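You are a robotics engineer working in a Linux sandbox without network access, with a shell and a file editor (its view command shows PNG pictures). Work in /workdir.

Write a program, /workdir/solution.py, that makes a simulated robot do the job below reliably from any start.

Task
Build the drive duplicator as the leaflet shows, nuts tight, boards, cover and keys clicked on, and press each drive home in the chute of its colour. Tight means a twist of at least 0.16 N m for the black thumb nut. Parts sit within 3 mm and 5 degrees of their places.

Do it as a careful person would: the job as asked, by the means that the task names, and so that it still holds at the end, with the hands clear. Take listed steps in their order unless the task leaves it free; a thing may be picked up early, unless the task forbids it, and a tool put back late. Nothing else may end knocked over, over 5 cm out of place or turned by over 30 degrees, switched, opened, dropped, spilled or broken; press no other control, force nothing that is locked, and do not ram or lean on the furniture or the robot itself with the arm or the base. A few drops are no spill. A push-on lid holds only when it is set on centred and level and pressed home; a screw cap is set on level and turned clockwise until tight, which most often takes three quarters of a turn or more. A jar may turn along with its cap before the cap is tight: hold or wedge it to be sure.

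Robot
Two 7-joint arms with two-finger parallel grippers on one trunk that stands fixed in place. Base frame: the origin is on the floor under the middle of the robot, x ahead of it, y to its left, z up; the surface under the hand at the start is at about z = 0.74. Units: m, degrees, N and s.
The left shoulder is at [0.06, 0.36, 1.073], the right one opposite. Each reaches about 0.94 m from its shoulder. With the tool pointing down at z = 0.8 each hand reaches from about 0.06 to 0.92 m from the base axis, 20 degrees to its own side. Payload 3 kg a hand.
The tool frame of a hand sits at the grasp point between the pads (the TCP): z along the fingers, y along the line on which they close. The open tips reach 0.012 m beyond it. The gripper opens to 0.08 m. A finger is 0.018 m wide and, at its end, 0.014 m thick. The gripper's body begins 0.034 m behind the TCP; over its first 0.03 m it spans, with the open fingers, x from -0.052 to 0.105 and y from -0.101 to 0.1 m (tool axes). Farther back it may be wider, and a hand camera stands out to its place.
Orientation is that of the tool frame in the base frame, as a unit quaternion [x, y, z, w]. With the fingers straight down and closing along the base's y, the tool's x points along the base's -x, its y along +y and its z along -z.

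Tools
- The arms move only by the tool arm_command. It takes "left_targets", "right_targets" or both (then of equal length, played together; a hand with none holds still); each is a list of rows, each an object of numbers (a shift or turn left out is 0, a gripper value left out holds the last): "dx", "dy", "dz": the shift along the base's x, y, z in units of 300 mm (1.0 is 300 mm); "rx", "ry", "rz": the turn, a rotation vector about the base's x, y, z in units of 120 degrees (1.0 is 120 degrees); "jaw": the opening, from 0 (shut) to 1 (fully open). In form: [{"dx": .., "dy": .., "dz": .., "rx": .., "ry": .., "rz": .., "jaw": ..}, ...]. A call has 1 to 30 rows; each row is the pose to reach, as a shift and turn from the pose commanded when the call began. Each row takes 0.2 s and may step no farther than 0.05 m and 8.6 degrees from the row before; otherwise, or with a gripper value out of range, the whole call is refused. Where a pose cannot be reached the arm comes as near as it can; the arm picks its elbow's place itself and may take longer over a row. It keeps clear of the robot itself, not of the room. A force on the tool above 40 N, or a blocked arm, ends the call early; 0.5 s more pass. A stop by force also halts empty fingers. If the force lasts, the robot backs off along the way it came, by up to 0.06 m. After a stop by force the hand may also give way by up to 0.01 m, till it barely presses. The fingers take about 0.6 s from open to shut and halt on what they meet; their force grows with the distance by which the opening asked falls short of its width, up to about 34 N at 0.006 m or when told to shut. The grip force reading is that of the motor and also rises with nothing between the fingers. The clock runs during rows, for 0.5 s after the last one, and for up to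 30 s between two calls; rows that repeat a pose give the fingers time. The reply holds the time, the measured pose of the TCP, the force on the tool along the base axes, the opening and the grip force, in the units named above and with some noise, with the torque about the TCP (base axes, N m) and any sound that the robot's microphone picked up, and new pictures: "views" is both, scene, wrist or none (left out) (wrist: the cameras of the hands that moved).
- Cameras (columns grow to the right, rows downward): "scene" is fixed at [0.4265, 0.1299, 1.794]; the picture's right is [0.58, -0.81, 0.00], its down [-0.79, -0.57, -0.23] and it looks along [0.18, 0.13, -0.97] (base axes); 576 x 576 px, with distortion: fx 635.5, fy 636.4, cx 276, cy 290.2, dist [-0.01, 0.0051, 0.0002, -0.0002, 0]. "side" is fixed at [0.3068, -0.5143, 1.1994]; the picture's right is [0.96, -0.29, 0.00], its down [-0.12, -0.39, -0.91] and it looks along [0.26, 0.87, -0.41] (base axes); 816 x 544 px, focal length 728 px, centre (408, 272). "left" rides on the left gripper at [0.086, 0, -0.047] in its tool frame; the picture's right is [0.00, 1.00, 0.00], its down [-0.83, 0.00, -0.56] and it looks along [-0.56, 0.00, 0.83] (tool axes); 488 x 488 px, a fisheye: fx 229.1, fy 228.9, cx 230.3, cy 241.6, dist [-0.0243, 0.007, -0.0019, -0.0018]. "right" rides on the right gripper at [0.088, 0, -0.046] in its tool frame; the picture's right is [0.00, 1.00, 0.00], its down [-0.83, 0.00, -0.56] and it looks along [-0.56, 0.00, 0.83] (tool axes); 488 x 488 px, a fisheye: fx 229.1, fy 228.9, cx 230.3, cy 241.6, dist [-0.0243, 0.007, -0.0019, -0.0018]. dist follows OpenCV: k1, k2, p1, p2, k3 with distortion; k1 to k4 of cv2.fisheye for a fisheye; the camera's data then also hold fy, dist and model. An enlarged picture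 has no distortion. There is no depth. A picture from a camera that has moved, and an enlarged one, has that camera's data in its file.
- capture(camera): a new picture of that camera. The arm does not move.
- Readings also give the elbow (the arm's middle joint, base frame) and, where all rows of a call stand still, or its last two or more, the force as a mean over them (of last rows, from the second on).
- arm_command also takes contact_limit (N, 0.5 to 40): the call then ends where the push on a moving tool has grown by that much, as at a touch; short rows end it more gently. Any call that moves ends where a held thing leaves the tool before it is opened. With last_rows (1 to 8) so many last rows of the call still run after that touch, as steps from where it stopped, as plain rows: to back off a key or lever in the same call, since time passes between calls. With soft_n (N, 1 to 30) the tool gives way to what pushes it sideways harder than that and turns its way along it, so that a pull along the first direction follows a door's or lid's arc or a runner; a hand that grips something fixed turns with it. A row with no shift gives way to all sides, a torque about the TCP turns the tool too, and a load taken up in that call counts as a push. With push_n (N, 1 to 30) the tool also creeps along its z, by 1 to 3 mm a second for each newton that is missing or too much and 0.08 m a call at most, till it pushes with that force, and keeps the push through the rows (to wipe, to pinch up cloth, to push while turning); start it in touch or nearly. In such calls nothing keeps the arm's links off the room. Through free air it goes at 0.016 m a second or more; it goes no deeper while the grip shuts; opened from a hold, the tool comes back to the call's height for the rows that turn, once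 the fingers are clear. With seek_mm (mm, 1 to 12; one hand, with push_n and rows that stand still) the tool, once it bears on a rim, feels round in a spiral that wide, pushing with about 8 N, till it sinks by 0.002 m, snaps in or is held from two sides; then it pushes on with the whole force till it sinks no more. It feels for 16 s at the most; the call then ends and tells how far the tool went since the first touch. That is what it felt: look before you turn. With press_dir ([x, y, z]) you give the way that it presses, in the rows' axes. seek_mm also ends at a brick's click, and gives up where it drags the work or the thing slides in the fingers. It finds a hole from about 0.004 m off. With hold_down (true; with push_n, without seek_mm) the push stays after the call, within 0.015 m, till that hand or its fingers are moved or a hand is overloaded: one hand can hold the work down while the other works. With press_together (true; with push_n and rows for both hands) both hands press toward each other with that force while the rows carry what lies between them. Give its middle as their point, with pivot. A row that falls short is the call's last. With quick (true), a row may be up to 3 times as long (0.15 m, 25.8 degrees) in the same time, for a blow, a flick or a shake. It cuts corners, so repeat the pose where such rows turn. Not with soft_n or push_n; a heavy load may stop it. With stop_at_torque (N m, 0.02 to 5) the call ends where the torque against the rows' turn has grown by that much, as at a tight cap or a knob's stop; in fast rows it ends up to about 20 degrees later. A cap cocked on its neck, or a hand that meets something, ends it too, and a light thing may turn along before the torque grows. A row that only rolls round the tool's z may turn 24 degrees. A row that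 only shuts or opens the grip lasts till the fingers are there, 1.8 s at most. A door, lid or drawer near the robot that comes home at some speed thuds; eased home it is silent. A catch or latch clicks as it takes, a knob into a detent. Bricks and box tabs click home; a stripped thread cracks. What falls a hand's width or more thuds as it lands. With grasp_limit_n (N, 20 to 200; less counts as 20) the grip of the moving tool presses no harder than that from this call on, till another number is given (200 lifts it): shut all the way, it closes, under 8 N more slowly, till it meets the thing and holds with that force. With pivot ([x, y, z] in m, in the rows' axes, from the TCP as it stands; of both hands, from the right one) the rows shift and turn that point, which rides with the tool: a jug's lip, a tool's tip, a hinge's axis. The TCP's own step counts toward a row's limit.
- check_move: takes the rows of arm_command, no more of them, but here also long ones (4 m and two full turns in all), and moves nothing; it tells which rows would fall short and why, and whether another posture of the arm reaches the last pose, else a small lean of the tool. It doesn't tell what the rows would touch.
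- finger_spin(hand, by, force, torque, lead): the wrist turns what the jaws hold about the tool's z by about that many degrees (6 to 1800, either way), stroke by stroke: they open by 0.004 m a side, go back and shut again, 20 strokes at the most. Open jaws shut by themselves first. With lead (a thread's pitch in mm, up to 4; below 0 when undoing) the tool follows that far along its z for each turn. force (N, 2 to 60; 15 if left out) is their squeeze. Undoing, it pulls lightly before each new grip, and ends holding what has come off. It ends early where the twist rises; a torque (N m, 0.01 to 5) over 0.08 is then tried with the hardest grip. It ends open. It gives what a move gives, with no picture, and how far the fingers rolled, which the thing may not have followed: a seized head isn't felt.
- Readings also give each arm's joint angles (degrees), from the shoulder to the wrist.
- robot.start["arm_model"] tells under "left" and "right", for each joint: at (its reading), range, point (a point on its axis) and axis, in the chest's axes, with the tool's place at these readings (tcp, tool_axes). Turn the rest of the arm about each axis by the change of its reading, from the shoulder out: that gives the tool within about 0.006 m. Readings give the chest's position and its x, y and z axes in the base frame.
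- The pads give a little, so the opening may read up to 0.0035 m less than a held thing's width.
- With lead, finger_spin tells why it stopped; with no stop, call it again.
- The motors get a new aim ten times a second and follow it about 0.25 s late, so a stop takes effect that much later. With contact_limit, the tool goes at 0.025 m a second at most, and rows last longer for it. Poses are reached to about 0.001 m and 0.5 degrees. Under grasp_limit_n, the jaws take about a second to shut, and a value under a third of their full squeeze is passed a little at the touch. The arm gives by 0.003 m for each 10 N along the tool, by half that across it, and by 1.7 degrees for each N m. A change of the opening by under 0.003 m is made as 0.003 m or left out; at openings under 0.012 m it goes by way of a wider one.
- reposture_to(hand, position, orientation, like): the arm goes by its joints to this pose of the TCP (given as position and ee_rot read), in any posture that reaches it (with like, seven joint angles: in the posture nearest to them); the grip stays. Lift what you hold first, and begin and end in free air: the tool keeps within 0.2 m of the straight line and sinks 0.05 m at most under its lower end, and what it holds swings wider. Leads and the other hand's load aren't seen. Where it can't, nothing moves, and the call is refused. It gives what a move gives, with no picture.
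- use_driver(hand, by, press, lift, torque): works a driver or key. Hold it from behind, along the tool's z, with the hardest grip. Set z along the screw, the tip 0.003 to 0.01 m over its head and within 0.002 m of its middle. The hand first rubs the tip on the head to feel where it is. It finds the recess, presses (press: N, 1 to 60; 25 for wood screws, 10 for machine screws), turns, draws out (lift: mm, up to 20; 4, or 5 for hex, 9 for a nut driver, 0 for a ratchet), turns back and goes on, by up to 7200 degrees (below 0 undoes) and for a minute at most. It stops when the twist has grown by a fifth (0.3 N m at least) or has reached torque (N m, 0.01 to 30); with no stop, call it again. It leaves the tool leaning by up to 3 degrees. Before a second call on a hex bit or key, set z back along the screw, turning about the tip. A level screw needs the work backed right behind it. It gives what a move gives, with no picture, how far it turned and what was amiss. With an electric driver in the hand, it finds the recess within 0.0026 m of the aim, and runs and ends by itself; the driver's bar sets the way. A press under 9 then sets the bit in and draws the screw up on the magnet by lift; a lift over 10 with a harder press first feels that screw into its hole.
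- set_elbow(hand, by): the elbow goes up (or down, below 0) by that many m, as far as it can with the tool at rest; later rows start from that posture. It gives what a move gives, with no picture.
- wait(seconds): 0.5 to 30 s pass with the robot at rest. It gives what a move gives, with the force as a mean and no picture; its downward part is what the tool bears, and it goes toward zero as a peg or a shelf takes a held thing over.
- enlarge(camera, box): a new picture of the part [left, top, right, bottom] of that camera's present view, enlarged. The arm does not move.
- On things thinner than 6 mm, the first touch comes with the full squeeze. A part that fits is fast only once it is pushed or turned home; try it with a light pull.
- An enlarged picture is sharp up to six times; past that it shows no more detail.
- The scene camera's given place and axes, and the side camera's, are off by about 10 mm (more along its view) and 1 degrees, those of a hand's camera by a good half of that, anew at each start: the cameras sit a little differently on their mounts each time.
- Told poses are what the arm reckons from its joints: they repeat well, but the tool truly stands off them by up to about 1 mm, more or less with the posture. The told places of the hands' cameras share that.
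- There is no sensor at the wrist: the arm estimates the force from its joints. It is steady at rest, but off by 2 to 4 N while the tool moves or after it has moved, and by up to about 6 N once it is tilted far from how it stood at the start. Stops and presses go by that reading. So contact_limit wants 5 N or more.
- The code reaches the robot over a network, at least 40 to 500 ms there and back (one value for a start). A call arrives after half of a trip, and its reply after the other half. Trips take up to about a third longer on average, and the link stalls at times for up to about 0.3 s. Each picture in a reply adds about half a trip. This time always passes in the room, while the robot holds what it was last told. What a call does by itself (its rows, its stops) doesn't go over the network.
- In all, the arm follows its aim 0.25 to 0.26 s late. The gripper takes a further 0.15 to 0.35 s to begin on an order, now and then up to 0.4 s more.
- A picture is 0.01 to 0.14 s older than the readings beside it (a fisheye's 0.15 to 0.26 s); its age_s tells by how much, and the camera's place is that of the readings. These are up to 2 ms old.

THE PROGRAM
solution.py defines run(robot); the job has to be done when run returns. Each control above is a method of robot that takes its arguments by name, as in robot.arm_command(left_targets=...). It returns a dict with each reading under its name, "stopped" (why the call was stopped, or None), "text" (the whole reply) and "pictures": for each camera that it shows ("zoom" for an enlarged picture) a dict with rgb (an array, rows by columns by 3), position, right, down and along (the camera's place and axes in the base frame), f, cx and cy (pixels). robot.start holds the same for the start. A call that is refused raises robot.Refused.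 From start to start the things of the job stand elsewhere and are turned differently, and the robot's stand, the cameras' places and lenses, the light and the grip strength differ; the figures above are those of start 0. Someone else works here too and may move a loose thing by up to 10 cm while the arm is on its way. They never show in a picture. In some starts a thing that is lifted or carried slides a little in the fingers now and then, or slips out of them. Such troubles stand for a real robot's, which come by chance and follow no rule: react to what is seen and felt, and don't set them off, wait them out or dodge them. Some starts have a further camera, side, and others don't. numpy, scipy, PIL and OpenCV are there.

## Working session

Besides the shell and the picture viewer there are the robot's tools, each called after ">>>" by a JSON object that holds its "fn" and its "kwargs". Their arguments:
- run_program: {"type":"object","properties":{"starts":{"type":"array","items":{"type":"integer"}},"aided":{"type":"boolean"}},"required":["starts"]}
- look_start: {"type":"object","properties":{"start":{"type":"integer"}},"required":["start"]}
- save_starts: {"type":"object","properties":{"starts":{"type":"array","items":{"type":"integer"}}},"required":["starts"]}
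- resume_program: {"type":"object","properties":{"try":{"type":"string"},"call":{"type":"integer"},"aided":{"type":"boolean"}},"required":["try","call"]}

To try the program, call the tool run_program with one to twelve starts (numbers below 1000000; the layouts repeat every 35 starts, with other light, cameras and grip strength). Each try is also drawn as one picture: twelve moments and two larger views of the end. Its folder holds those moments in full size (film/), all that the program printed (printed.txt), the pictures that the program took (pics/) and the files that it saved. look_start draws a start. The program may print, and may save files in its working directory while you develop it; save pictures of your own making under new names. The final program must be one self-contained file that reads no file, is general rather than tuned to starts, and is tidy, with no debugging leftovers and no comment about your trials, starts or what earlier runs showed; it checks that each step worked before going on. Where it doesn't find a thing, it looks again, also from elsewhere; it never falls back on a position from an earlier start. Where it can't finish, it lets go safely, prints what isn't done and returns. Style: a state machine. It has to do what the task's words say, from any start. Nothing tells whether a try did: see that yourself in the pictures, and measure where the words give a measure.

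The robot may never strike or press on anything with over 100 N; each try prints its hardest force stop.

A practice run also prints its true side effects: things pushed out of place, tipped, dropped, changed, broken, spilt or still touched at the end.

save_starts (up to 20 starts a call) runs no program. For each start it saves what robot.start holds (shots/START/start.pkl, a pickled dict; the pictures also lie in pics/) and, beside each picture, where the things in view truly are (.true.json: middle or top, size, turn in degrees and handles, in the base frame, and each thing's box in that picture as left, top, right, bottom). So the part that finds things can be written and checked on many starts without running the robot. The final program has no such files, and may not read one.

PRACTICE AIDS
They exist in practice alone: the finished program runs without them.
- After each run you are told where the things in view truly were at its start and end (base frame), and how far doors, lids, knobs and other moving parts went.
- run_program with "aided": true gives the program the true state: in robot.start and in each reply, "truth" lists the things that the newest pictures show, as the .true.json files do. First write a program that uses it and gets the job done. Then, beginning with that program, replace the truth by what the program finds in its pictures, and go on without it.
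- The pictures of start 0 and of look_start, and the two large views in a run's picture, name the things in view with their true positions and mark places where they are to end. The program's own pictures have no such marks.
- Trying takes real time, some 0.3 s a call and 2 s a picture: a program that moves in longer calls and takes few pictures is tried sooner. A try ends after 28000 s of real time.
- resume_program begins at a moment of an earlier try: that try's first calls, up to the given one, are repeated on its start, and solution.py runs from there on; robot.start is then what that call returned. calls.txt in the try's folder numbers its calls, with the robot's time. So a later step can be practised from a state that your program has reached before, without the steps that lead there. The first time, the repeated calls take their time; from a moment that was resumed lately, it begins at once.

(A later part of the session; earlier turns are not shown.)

```bash
cd /workdir && ls && wc -l src/*.py
```

```text
dev
log.txt
pics
runs
shots
solution.py
src
src_020
start0
v
   164 src/a_core.py
   161 src/b_shape.py
   263 src/c_parts.py
   171 src/d_fit.py
    78 src/e_arm.py
   196 src/f_plan.py
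   170 src/g_hand.py
   258 src/h_find.py
   304 src/i_cell.py
   363 src/j_job.py
  2128 total
```

```bash
cd /workdir && cat src/j_job.py
```

```text
# ---------------------------------------------------------------- the job, state by state

PUSHES = (28.0, 35.0)
ON_TABLE = (6, 6, 1.0, 0.2, 0.2, 6)
MOST_SETBACKS = 7
SWING, RUN_DOWN, TIGHT = 66, 32, 0.17


def measure(views, shape, T, screens, reach):
    """The pose of a shape that stands on the table within reach mm of T, and its share of edges found."""
    yaws = np.arange(-(reach // 3), reach // 3 + 1) * 1.5
    poses = [grounded(shape, T) @ place(yaw=yaw) for yaw in yaws]
    poses = sweep(views, shape, poses, lattice(np.eye(3)[:2], reach, 0.8), screens, 2)
    return best_fit(views, shape, poses, (6, 6, 1.5, 2, 2, 6) if shape is DRIVE else ON_TABLE, screens=screens)


def along_sight(view, shape, T, wanted, normal=None):
    """The pose T, shifted along the line of sight to where it is nearest to the pose wanted (in the direction normal).

    One camera tells a small part's distance only roughly. If T is far from wanted, it stays as it is."""
    middle = apply(T, shape.middle)
    sight, miss = unit(middle - view.T[:3, 3]), apply(wanted, shape.middle) - middle
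    normal, leeway = (sight, 1.5 * MM) if normal is None else (normal, 5 * MM)
    shift = sight * (miss @ normal) / (sight @ normal)
    return shifted(T, shift) if np.linalg.norm(shift) < 5 * MM and np.linalg.norm(miss - shift) < leeway else T


def measure_askew(hand, views):
    """Finds how far a part that was gripped askew has lined up with the pads. Gives its share of edges found."""
    shape, grip, tool = hand.thing.kind.shape, hand.grip, views[0].tool
    holds = [hand.hold] + [inv(blend(grip.first, grip.T, share)) for share in np.linspace(0, 1, 13)]
    poses = sweep(views, shape, [tool @ hold for hold in holds], lattice(tool[:3, :2].T, 4, 0.8))
    T, support = best_fit(views, shape, poses, (2, 2, 2, 2, 2, 2))
    hand.hold = inv(tool) @ T
    return support


def measure_hold(hand, views, screens=()):
    """Finds how the part sits in the fingers: as before, unless it has slid. Gives its share of edges found."""
    shape, tool = hand.thing.kind.shape, views[0].tool
    pads, own = tool @ place(z=7), place(z=-7) @ hand.hold
    sights = [(view, shape, lambda x, _: pads @ twist(x) @ own) for view in views]
    across, upright = tool[:3, :2].T, [tool[:3, 0], UP]
    fine = np.linspace(-3, 3, 1 + 2 * math.ceil(np.linalg.norm(own[:3, 3]) / 0.02))

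    def fits(x, tilts, shifts, spread):
        poses = sweep(views, shape, [pads @ twist(x) @ pose(R=rot_y(tilt)) @ own for tilt in tilts], shifts, screens)
        return [adjust(sights, untwist(inv(pads) @ T @ inv(own)), spread, (1.2, 0.8, 0.5, 0.4), screens) for T in poses]

    def best(found):
        return max(found, key=lambda fitted: fitted[1] - np.abs(fitted[0]) @ (0.01, 0.03, 0.015, 0.01, 0.005, 0.01))

    x, support = best(fits(np.zeros(6), fine, lattice(across, 2.5, 0.5), (2, 1, 0.25, 1, 2, 2)))
    if support < 0.75 or abs(x[0]) > 2 or shape is DRIVE:
        loose = (2, 1, 5, 2, 10, 3)
        found = [(x, support + 0.03)] + fits(np.zeros(6), range(-24, 25, 3), lattice(upright, 7, 0.7), loose)
        for _ in range(2):
            found += fits(best(found)[0], fine, lattice(upright, 3, 0.5), loose)
        x, support = best(found)
    hand.hold = inv(tool) @ along_sight(views[0], shape, pads @ twist(x) @ own, pads @ own)
    return support


class Job:
    """The state machine. Each state is a method that gives the next one; a Trouble leads to recover."""

    def __init__(self, robot):
        self.cell = Cell(robot)
        self.plan, self.seat, self.hand, self.thing = None, None, None, None
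        self.setbacks, self.trouble, self.attempts = 0, None, 0

    def run(self):
        state = self.survey
        while state:
            try:
                state = state()
            except Trouble as trouble:
                self.setbacks += 1
                self.trouble = trouble if self.setbacks <= MOST_SETBACKS + 1 else self.trouble
                state = self.recover if self.setbacks <= MOST_SETBACKS + 3 else self.let_go
        if self.open_seats():
            print("Stopped:", self.trouble)
            print("Not done:", ", ".join(seat.name for step in self.open_seats() for seat in step))

    # ---- helpers

    def open_seats(self):
        filled = [thing.seat for thing in self.cell.seated()]
        return [step for step in ([seat for seat in step if seat not in filled] for step in LEAFLET) if step]

    def home(self):
        """The pose that the part has when it is right home."""
        seat = self.cell.base.T @ self.seat.T
        return min((seat @ place(yaw=turn) for turn in self.seat.kind.turns),
                   key=lambda T: angle_between(T, self.plan.goal))

    def height(self):
        """How far the part in the hand is above the place to which it should slide freely."""
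        return (self.hand.pose @ self.hand.hold - self.home())[2, 3] - self.seat.rest

    def release(self, gap):
        hand = self.hand
        hand.move(max(hand.width, hand.grip.width) + gap, rest=1)
        hand.thing = None
        hand.move(hand.aim @ place(z=-4), step=4 * MM)
        hand.lift(HOVER)

    def look_at_load(self):
        hand = self.hand
        hand.settle()
        if hand.width < hand.grip.width - 2.5 * MM:
            raise Trouble(f"the {self.thing.kind.name} has slipped out of the fingers")
        return hand.look(apply(hand.pose @ hand.hold, self.thing.kind.shape.corners), 10 * MM)

    def look_at_base(self, assembly):
        near = apply(self.cell.base.T, assembly.point)
        return self.hand.look(near[np.linalg.norm((near - self.home()[:3, 3])[:, :2], axis=1) < 0.11], 5 * MM)

    def find_base(self, views, assembly, screens):
        """Corrects the base's pose from these pictures. Gives its share of edges found."""
        for reach, enough in ((4, 0.6), (15, 0.48)):
            T, support = measure(views, assembly, self.cell.base.T, screens, reach)
            if support > enough:
                self.cell.move_base(T)
                self.hand.levels.append(T[2, 3])
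                break
        return support

    # ---- states

    def survey(self):
        self.cell.survey()
        return self.choose

    def choose(self):
        """Picks the next move from the leaflet's first open step."""
        self.hand, self.thing, self.attempts = None, None, 0
        if not self.open_seats() or self.setbacks > MOST_SETBACKS:
            return self.finish
        seats = self.open_seats()[0]
        self.plan, self.seat = self.cell.plan(seats)
        if not self.plan:
            raise Trouble(f"no way was found to fit the {seats[0].name}")
        self.hand, self.thing = self.plan.hand, self.plan.thing
        return self.sight

    def sight(self):
        """Looks at the part from just above it."""
        plan, hand, thing = self.plan, self.hand, self.thing
        shape, screens = thing.kind.shape, self.cell.screens(thing)
        self.cell.go_over(hand, shifted(plan.start @ plan.grip.first, HOVER * UP), plan.first)
        hand.move(plan.grip.opening, rest=1)
        views = hand.look(apply(thing.T, shape.corners), 12 * MM)
        T, support = measure(views, shape, thing.T, screens, 12)
        self.report("sight", T, support, likeness(views, thing.kind, T))
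        if shape is DRIVE:
            turned, other = measure(views, shape, T @ place(yaw=180), screens, 6)
            if other > max(0.5, support + 0.04):
                thing.T = turned
                return self.choose
        if support < 0.5:
            raise Trouble(f"the {thing.kind.name} is not where it was")
        if shape is not DRIVE:
            T = along_sight(views[0], shape, T, shifted(T, (np.median(hand.levels) - T[2, 3]) * UP), UP)
        if thing.kind.round:
            T = pose(T[:3, 3], thing.T[:3, :3])
        self.report("level", T)
        plan.start, thing.T = T @ inv(thing.T) @ plan.start, T
        return self.pick

    def pick(self):
        hand, thing, grip = self.hand, self.thing, self.plan.grip
        goal = self.plan.start @ grip.first
        if hand.descend(goal) and hand.pose[2, 3] > goal[2, 3] + 1.5 * MM:
            raise Trouble(f"the fingers met something on their way down to the {thing.kind.name}")
        hand.move(0, rest=1)
        if not max(0.5 * MM, grip.width - 4 * MM) < hand.width < grip.widest + 2 * MM:
            raise Trouble(f"the fingers did not get hold of the {thing.kind.name}")
        hand.thing, hand.grip, hand.hold = thing, grip, inv(grip.T)
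        if hand.lift(HOVER):
            raise Trouble(f"the {thing.kind.name} did not come up")
        if grip.askew:
            own = measure_askew(hand, self.look_at_load())
            self.report("gauge", hand.pose @ hand.hold, own, untwist(hand.hold @ hand.grip.T))
        return self.carry

    def carry(self):
        plan = self.plan
        self.cell.go_over(self.hand, shifted(plan.goal @ inv(self.hand.hold), plan.rise * UP), plan.last)
        return self.align if self.seat else self.set_down

    def set_down(self):
        """Puts the part on a free spot, from where it can be gripped anew."""
        hand, goal = self.hand, self.plan.goal
        own = measure_hold(hand, self.look_at_load())
        self.report("down", hand.pose @ hand.hold, own, untwist(hand.hold @ hand.grip.T))
        hand.descend(shifted(goal @ inv(hand.hold), -2 * MM * UP))
        self.thing.T, self.thing.relays = goal, self.thing.relays + 1
        self.release(10 * MM)
        return self.choose

    def align(self):
        """Brings the part over its seat, seeing both in the same pictures."""
        hand, shape, assembly = self.hand, self.thing.kind.shape, self.cell.assembly()
        for _ in range(4):
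            views = self.look_at_load() + self.look_at_base(assembly)
            own = measure_hold(hand, views, [(assembly, self.cell.base.T, 0)])
            held = views[0].tool @ hand.hold
            support = self.find_base(views, assembly, [(shape, held, MM)])
            self.report("align", held, own, support, untwist(hand.hold @ hand.grip.T))
            if own < 0.4:
                raise Trouble(f"the {self.thing.kind.name} does not sit right in the fingers")
            if support < 0.48:
                raise Trouble("the base is not where it was")
            over = shifted(self.home(), (self.seat.entry + 5 * MM) * UP)
            if hand.descend(over @ inv(hand.hold)):
                hand.lift(8 * MM)
            elif np.linalg.norm((over - held)[:3, 3] * (1, 1, 0.05)) < 2 * MM and angle_between(over, held) < 2:
                break
        return self.insert

    def insert(self):
        """Lowers the part into its seat. If it comes to bear too high, it is aligned anew, then felt into place."""
        hand, seat = self.hand, self.seat
        hand.clicks, self.attempts = 0, self.attempts + 1
        hand.descend(shifted(self.home() @ inv(hand.hold), (seat.rest - 2 * MM) * UP))
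        hand.settle()
        self.report("touch", hand.pose @ hand.hold, self.height() / MM)
        leeway = 8 * MM if seat.kind.shape is DRIVE else 2.5 * MM
        if self.height() > leeway and seat.kind.shape is not DRIVE and self.attempts > (seat.kind is COVER):
            hand.feel()
            self.report("seek", hand.pose @ hand.hold, self.height() / MM)
        if self.height() < leeway:
            return self.tighten if seat.kind is NUT else self.seat_part
        hand.lift(max(5 * MM, seat.entry - seat.rest + 8 * MM - self.height()))
        if self.attempts > 2:
            raise Trouble(f"the {seat.name} did not go into its place")
        return self.align

    def seat_part(self):
        """Clicks the part on if the fingers hold it near its middle, and lets go."""
        hand, kind = self.hand, self.thing.kind
        if kind.presses and kind.shape is not DRIVE and abs(hand.grip.T[0, 3]) < 0.04:
            hand.push(PUSHES[0])
            self.report("push", hand.pose @ hand.hold, self.height() / MM)
        self.thing.T = self.home()
        self.release(RELEASE + MM)
        return self.press if kind.presses and not hand.clicks else self.inspect

    def press(self):
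        """Presses on the part's middle with the fingertips until it clicks."""
        thing = self.thing
        ways = self.cell.approaches(thing, shifted(thing.T, self.seat.rest * UP), 20 * MM, grips=thing.kind.presses)
        plan = cheapest(thing, ways, ways)
        if not plan:
            raise Trouble(f"no way was found to press the {self.seat.name} home")
        hand, goal = plan.hand, plan.goal @ plan.grip.T
        self.cell.go_over(hand, shifted(goal, 20 * MM * UP), plan.last)
        self.hand, hand.clicks = hand, 0
        hand.move(plan.grip.width, rest=1)
        for force in PUSHES:
            if not hand.clicks:
                hand.descend(shifted(goal, -8 * MM * UP))
                hand.settle()
                self.report("tips", thing.T, (hand.pose - goal)[2, 3] / MM)
                hand.push(force)
                self.report("press", thing.T, (hand.pose - goal)[2, 3] / MM)
                hand.move(shifted(goal, 8 * MM * UP))
        hand.lift(HOVER)
        hand.move(OPEN / 2)
        if not hand.clicks:
            raise Trouble(f"the {self.seat.name} did not click home")
        return self.inspect

    def tighten(self):
        """Runs the nut down in strokes that keep the fingers off the chutes, the last ones short, until it is tight.

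        On a tight nut the fingers slip from rib to rib, so only some strokes end at the full twist."""
        hand, seat = self.hand, self.seat
        end, loose = shifted(hand.aim @ place(yaw=SWING / 2), -5 * MM * UP), hand.grip.width + 5 * MM
        hand.move(shifted(end, 5 * MM * UP), loose, turn=10)
        hand.thing, self.thing.T, twists, lag = None, self.home(), [], 0
        for _ in range(RUN_DOWN):
            hand.twist(end, SWING, loose)
        while len(twists) < 4 or np.sum(np.array(twists) > TIGHT) < 2:
            if len(twists) > 20:
                self.setbacks = MOST_SETBACKS
                raise Trouble(f"the {seat.name} did not come tight")
            twists.append(hand.twist(end @ place(yaw=-lag), 36, loose))
            lag = (lag + 7.5 * (twists[-1] < TIGHT)) % 22.5
            self.spin(2112 + 36 * len(twists), 36, 0, twists[-1], 0, end)
        hand.move(end @ place(yaw=-SWING / 2), turn=17)
        hand.lift(HOVER)
        return self.inspect

    def inspect(self):
        """Sees whether the part sits in its place, if need be from other sides too."""
        cell, thing, hand = self.cell, self.thing, self.hand
        shape, rest = thing.kind.shape, cell.assembly()
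        for attempt in range(3):
            hand.settle()
            views = hand.look(apply(thing.T, shape.corners), 12 * MM) + self.look_at_base(rest)
            self.find_base(views, rest, [(shape, thing.T, MM)])
            T, support = fit(views, shape, self.home(), (3, 3, 3, 2, 2, 3), screens=[(rest, cell.base.T, 0)])
            self.report("inspect", T, support, untwist(inv(self.home()) @ T))
            if support > 0.5 and alike(thing.kind, T, self.home(), 2.8 * MM, 4.5):
                thing.T, thing.seat, self.setbacks = self.home(), self.seat, 0
                return self.choose
            postures = cell.viewpoints(hand, apply(thing.T, shape.high * UP), 0.2, -15, 0)
            if postures and attempt < 2:
                cell.travel(hand, postures[attempt * len(postures) // 2])
        raise Trouble(f"the {self.seat.name} does not sit in its place")

    def recover(self):
        """Gets the hands clear, looks at the table anew, and puts down what is held."""
        cell = self.cell
        if not cell.surveyed:
            return self.survey
        if self.hand:
            cell.mishaps.append(self.hand.pose)
        for hand in cell.hands:
            hand.settle()
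            hand.aim = hand.pose
            if hand.thing and hand.width < hand.grip.width - 2.5 * MM:
                hand.thing = None
            if hand.pose[2, 3] < TABLE + 0.25:
                if not hand.thing and hand.jaw < hand.width - MM:
                    hand.move(hand.width + 6 * MM, rest=1)
                hand.lift(HOVER)
        cell.refresh((self.hand.pose if self.hand else cell.base.T)[:2, 3])
        return self.put_aside if self.hand and self.hand.thing else self.choose

    def put_aside(self):
        hand, thing = self.hand, self.thing
        for places in self.cell.free_places(thing):
            way = Approach(hand, [hand.grip], places, self.cell.obstacles(thing), 20 * MM, False, [])
            self.plan, self.seat = cheapest(thing, [way], [way]), None
            if self.plan:
                return self.carry
        raise Trouble(f"no room was found to put the {thing.kind.name} down")

    def let_go(self):
        """The last resort: sets down what is held right where the hand is, and draws the hands up."""
        for hand in self.cell.hands:
            with contextlib.suppress(Trouble):
                if hand.thing:
                    hand.lift(TABLE - (hand.pose @ hand.hold)[2, 3], contact_limit=TOUCH)
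                hand.move(hand.width + 8 * MM, rest=1)
                hand.lift(max(0, TABLE + 0.25 - hand.pose[2, 3]))

    def finish(self):
        for hand in self.cell.hands:
            self.cell.park(hand)

    def report(self, *what):
        pass

    def spin(self, *what):
        pass


def run(robot):
    Job(robot).run()
```

```bash
cd /workdir && cat src/i_cell.py
```

```text
# ---------------------------------------------------------------- the table, and the hands' ways over it

TALLEST = 0.16
PARKS = {"left": (0.25, 0.38, 1.22), "right": (0.25, -0.48, 1.18)}
STATIONS = {"left": ((0.45, 0.36), (0.62, 0.2), (0.78, 0.38)), "right": ((0.45, -0.05), (0.76, 0.1), (0.74, -0.16))}
CORNERS = np.array([(0.22, -0.4), (1.05, 0.7)])
SEATS = [seat for step in LEAFLET for seat in step]
HOVER = 55 * MM
NEAR_EDGE = 0.335
RELAY_COST, ASIDE_COST, MOST_RELAYS = 7, 25, 3
RACK = Solid(rectangle(-63, 63, -26, 26), -4, 27)


class Station:
    """Pictures taken from one place above the table: enlarged ones, and whole ones from a little way apart."""

    def __init__(self, hand, steps):
        hand.settle()
        self.hand, self.wholes = hand, [hand.capture()]
        below = self.wholes[0].project(self.wholes[0].T[:3, 3] - UP)
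        self.zooms = [hand.enlarge(below + (x, y), 57) for x in (-100, 0, 100) for y in (-100, 0, 100)]
        start = hand.aim
        for step in steps:
            hand.move(shifted(start, step))
            hand.settle()
            self.wholes.append(hand.capture())


class Cell:
    """What is known of the table. Until it has been surveyed, the hands stay high and away from the wall."""

    def __init__(self, robot):
        readings = dict(robot.start)
        self.hands = [Hand(robot, name, readings) for name in HANDS]
        self.base, self.things, self.mishaps = None, [], []
        self.clutter, self.wall, self.surveyed = NO_POINTS, 0.545, False

    def seated(self):
        return [thing for thing in self.things if thing.seat]

    def assembly(self, without=None):
        """The base with all that is seated on it, as one shape. Edges that are faint or can shift don't count."""
        shape, faint = Shape(), [CLAMP, NUT] + [CONNECTOR] * any(thing.kind.shape is CHUTE for thing in self.seated())
        shape.add(BASE.shape, np.eye(4))
        for thing in self.seated():
            if thing is not without:
                shape.add(thing.kind.shape, inv(self.base.T) @ thing.T, 0.4 * (thing.kind not in faint))
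        return shape.done()

    def move_base(self, T):
        for thing in self.seated():
            thing.T = T @ inv(self.base.T) @ thing.T
        self.base.T = T

    def obstacles(self, without=None):
        if not self.surveyed:
            return Obstacles(NO_POINTS, TABLE + TALLEST, self.wall)
        skins = [apply(thing.T, thing.kind.shape.skin) for thing in self.things + [self.base] if thing is not without]
        return Obstacles(np.vstack(skins + [self.clutter]), TABLE, self.wall)

    def screens(self, thing):
        """The things near this one, which may hide some of it."""
        return [(other.kind.shape, other.T, 0.5 * MM) for other in self.things
                if other is not thing and np.linalg.norm(other.T[:3, 3] - thing.T[:3, 3]) < 0.2]

    # ---- ways

    def travel(self, hand, q):
        """Takes a hand to the posture q, with the other one out of its way."""
        for other in self.hands:
            if other is not hand:
                self.park(other)
        self.follow(hand, q)

    def go_over(self, hand, T, q):
        """Takes a hand to the pose T, in a posture like q, or to as far above it as there is ample room."""
        poses = [shifted(T, rise * MM * UP) for rise in range(0, 70, 10)]
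        postures, ends = hand.arm.solve(poses, q)
        obstacles = self.obstacles(hand.thing)
        rooms = [min(AMPLE_ROOM, obstacles.hand(above, hand.width, hand.load)) for above in poses]
        self.travel(hand, postures[np.argmax(np.where(ends > 2, rooms, -1))])

    def park(self, hand):
        spot = pose(PARKS[hand.name], DOWN)
        if np.linalg.norm(hand.pose[:3, 3] - spot[:3, 3]) > 0.03:
            self.follow(hand, hand.arm.solve(spot)[0][0])

    def follow(self, hand, q):
        postures = route(hand.arm, hand.posture, q, self.obstacles(hand.thing), hand.width, hand.load)
        if not postures:
            raise Trouble(f"no clear way was found for the {hand.name} arm")
        for posture in postures:
            stopped = hand.swing(posture)
            if stopped:
                raise Trouble(f"the {hand.name} arm stopped on its way: {stopped}")

    def viewpoints(self, hand, target, distance, pitch, tilt):
        """Postures, the easiest first, in which the camera is that far from target and tilt degrees off its upright."""
        yaws = np.arange(-180, 180, 20)
        poses = [pose(target + distance * rot_z(yaw) @ rot_y(-tilt) @ UP - R @ hand.mount[:3, 3], R)
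                 for yaw, R in ((yaw, tool_down(yaw, pitch)) for yaw in yaws)]
        postures, ends = hand.arm.solve(poses)
        obstacles = self.obstacles(hand.thing)
        cost = np.abs(postures[:, 4]) - np.minimum(ends, 40)
        return [postures[i] for i in np.argsort(cost) if ends[i] > 12 and abs(postures[i, 4]) < 70
                and way_room(hand.arm, [postures[i]] * 2, obstacles, OPEN, None) > 15 * MM]

    # ---- looking over the table

    def overview(self, spots, steps=()):
        """Stations above these spots (hand, place), as far as they can be reached."""
        stations = []
        for hand, spot in spots:
            postures = self.viewpoints(hand, np.r_[spot, TABLE], 0.4, -20, 0)
            if postures:
                self.travel(hand, postures[0])
                if hand.width < 0.9 * OPEN and not hand.thing:
                    hand.move(OPEN)
                stations.append(Station(hand, [np.multiply(step, (1, hand.arm.side, 1)) for step in steps]))
        return stations

    def all_spots(self):
        return [(hand, spot) for hand in self.hands for spot in STATIONS[hand.name]]

    def orbit(self, hand):
        """Sets of pictures of the base from all round it."""
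        sets, target = [], apply(self.base.T, BASE.shape.middle)
        rounds = [sorted(self.viewpoints(hand, target, 0.31, pitch, tilt), key=lambda q: q[6])
                  for pitch, tilt in ((-20, 0), (5, 25))]
        postures = [found[i] for found in rounds if found for i in {0, len(found) // 2, len(found) - 1}]
        for q in sorted(postures, key=lambda q: q[6]):
            self.travel(hand, q)
            hand.settle()
            sets.append(hand.look(apply(self.base.T, BASE.shape.corners), 15 * MM, 150))
        return sets

    def tune(self, hand, stations):
        """Learns the mount and the colours of a hand's camera from the base, and corrects its pictures."""
        sets, own = self.orbit(hand), [station for station in stations if station.hand is hand]
        fix, T, support = calibrate(sets, [station.wholes[0] for station in own], self.base.T)
        if support < 0.5:
            raise Trouble(f"the {hand.name} camera did not make out the base")
        hand.fix, self.base.T = fix, T
        for view in sum(sets + [station.wholes + station.zooms for station in own], []):
            view.T = view.told @ fix
        plate = [colours(view, BASE, BASE.paints[0], T) for view in sum(sets, [])]
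        hand.grey = hand.grey + np.median(np.vstack([tones for tones in plate if tones is not None] or [[0, 0, 0]]), 0)
        for station in own:
            for view in station.zooms:
                view.grey = hand.grey

    def missing(self):
        kinds = [seat.kind for seat in SEATS]
        for thing in self.things:
            kinds.remove(thing.kind)
        return kinds

    def gather(self, stations):
        """Seeks the kinds that are missing in these stations' pictures."""
        sets, wanted, sightings = [station.zooms for station in stations], self.missing(), []
        for shape in dict.fromkeys(kind.shape for kind in wanted):
            sightings += search(sets, [kind for kind in dict.fromkeys(wanted) if kind.shape is shape], *CORNERS)
        self.things += choose(sightings, wanted, self.things + [self.base])

    def survey(self):
        """Finds the base, the parts, the wall and whatever else stands on the table."""
        stations = self.overview(self.all_spots(), [(0, -0.045, 0), (-0.045, 0, 0)])
        bases = choose(search([station.zooms for station in stations], [BASE], *CORNERS, 1), [BASE])
        if not bases:
            raise Trouble("the base was not found")
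        self.base, self.things = bases[0], []
        for hand in self.hands[::-1]:
            self.tune(hand, stations)
        self.gather(stations)
        clouds = [stereo(station.wholes, self.things + [self.base]) for station in stations]
        racks = [apply(thing.T, RACK.skin()) for thing in self.things if thing.kind.shape is DRIVE]
        self.clutter = np.vstack([columns(clouds, self.things + [self.base])] + racks)
        edge = left_edge([view for station in stations for view in station.wholes])
        self.wall, self.surveyed = edge + 0.028 if edge else self.wall, True

    def confirm(self, stations):
        """Finds the base anew in these stations' pictures, and forgets the loose things that have left their places."""
        sets = [station.zooms for station in stations]

        def covered(thing):
            return any(np.linalg.norm((views[0].T - thing.T)[:2, 3]) < 0.22 for views in sets)

        if covered(self.base):
            whole = Kind(BASE.name, self.assembly(), 7, BASE.paints)
            poses = [self.base.T] + [T @ place(yaw=half) for views in sets for half in HALF for T, _ in
                                     candidates(views, BASE, TABLE, self.base.T[:2, 3] - 0.13, self.base.T[:2, 3] + 0.13, 1)]
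            score, T = max((appraise(sets, whole, T) for T in poses if angle_between(T, self.base.T) < 100),
                           key=lambda found: found[0])
            if score > 0.3:
                self.move_base(T)
        held = [hand.thing for hand in self.hands]
        for thing in [thing for thing in self.things if not thing.seat and thing not in held and covered(thing)]:
            score, thing.T = appraise(sets, thing.kind, thing.T)
            if score < 0.35:
                self.things.remove(thing)

    def refresh(self, spot):
        """Looks again round this spot, and over the whole table if something is missing."""
        spot = np.clip(spot, (0.42, -0.2), (0.8, self.wall - 0.2))
        hand = self.hands[0 if spot[1] > 0.1 else 1]
        for spots in ([(hand, spot), (hand, spot - (0.09, 0.06 * hand.arm.side))], self.all_spots()):
            stations = self.overview(spots)
            self.confirm(stations)
            self.gather(stations)
            if not self.missing():
                break

    # ---- choosing a grip

    def approaches(self, thing, T, rise, picking=False, grips=None, turns=None):
        """Each hand's ways to a thing, were it at the pose T."""
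        obstacles = self.obstacles(thing)
        if picking:
            obstacles = Obstacles(np.vstack([obstacles.points, apply(T, thing.kind.shape.skin)]), TABLE, self.wall)
        places = [T @ place(yaw=turn) for turn in turns or thing.kind.turns]
        return [Approach(hand, grips or thing.kind.grips, places, obstacles, rise, picking, self.mishaps)
                for hand in self.hands]

    def free_places(self, thing):
        """For each of a few spots with room for this thing and the fingers, the poses in which it could lie there.

        Low parts go where both hands reach. A drive goes near the robot, as far from all else as can be."""
        radius = np.linalg.norm(thing.kind.shape.corners[:, :2], axis=1).max()
        grid = np.stack(np.meshgrid(np.arange(NEAR_EDGE + radius, 0.78, 0.02), np.arange(-0.4, self.wall - 0.12, 0.02)),
                        -1).reshape(-1, 2)
        room = cKDTree(self.obstacles(thing).points[:, :2]).query(grid)[0] - radius
        near, enough = ((0.35, -0.1), 0.11) if thing.kind.shape is DRIVE else ((0.5, 0.12), 0.045)
        order = np.argsort(np.linalg.norm(grid - near, axis=1) - 8 * np.minimum(room, enough))
        spots = []
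        for i in order[room[order] > 5 * MM]:
            if len(spots) < 6 and all(np.linalg.norm(grid[i] - spot) > 0.07 for spot in spots):
                spots.append(grid[i])
        yaws = {1: range(0, 360, 45), 2: range(0, 180, 30)}.get(len(thing.kind.turns), [0])
        return [[pose((*spot, TABLE), rot_z(yaw)) for yaw in yaws] for spot in spots]

    def relay(self, thing, picks, puts, bar):
        """The first of two moves, together cheaper than bar, that take a thing to its seat by way of a free spot."""
        best = None
        if not cheapest(thing, picks, picks, bar) or not cheapest(thing, puts, puts, bar):
            return None
        for places in self.free_places(thing):
            for T in places:
                second = cheapest(thing, self.approaches(thing, T, HOVER, True), puts, bar - RELAY_COST)
                first = second and cheapest(thing, picks, self.approaches(thing, T, 20 * MM),
                                            bar - RELAY_COST - second.cost)
                if first:
                    best, bar = first, RELAY_COST + first.cost + second.cost
            if best:
                best.cost = bar
                break
        return best

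    def seatings(self, thing, seat):
        """Each hand's ways to set a thing into a seat. A nut is turned with the hand upright, from a fixed start."""
        puts = self.approaches(thing, shifted(self.base.T @ seat.T, seat.rest * UP), seat.entry - seat.rest + 10 * MM,
                               turns=HALF if seat.kind is NUT else None)
        for put in puts:
            put.costs[[grip.askew and seat.kind.shape is not DRIVE for grip in put.grips]] = np.inf
            put.costs[1:] += np.inf if seat.kind is NUT else 0
        return puts

    def fitting(self, seats):
        """The best next move toward filling one of these seats: its cost, its plan, and the seat if it ends there."""
        best, pairs = (np.inf, None, None), []
        for seat in seats:
            for thing in self.things:
                if thing.kind is seat.kind and not thing.seat:
                    pairs.append((thing, self.approaches(thing, thing.T, HOVER, True), self.seatings(thing, seat)))
                    plan = cheapest(*pairs[-1], best[0])
                    best = (plan.cost, plan, seat) if plan else best
        for thing, picks, puts in pairs:
            plan = best[0] > RELAY_COST + 2 and thing.relays < MOST_RELAYS and self.relay(thing, picks, puts, best[0])
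            best = (plan.cost, plan, None) if plan else best
        return best

    def aside(self, thing):
        """The plan that takes a thing to a free spot, or None."""
        picks = self.approaches(thing, thing.T, HOVER, True)
        for places in self.free_places(thing):
            plan = cheapest(thing, picks, [Approach(hand, thing.kind.grips, places, self.obstacles(thing), 20 * MM,
                                                    False, []) for hand in self.hands])
            if plan:
                return plan
        return None

    def plan(self, seats):
        """The next move and the seat in which it ends, if any. Drives that block the way are set aside first."""
        cost, plan, seat = self.fitting(seats)
        drives = [thing for thing in self.things
                  if thing.kind.shape is DRIVE and not thing.seat and thing.relays < MOST_RELAYS]
        if cost > ASIDE_COST and seats[0].kind.shape is not DRIVE:
            for blockers in [[drive] for drive in drives] + [drives] * (len(drives) > 1):
                trial = copy.copy(self)
                trial.things = [thing for thing in self.things if thing not in blockers]
                if trial.fitting(seats)[0] < cost - ASIDE_COST:
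                    plans = [found for found in map(self.aside, blockers) if found]
                    if plans:
                        return min(plans, key=lambda found: found.cost), None
        return plan, seat
```

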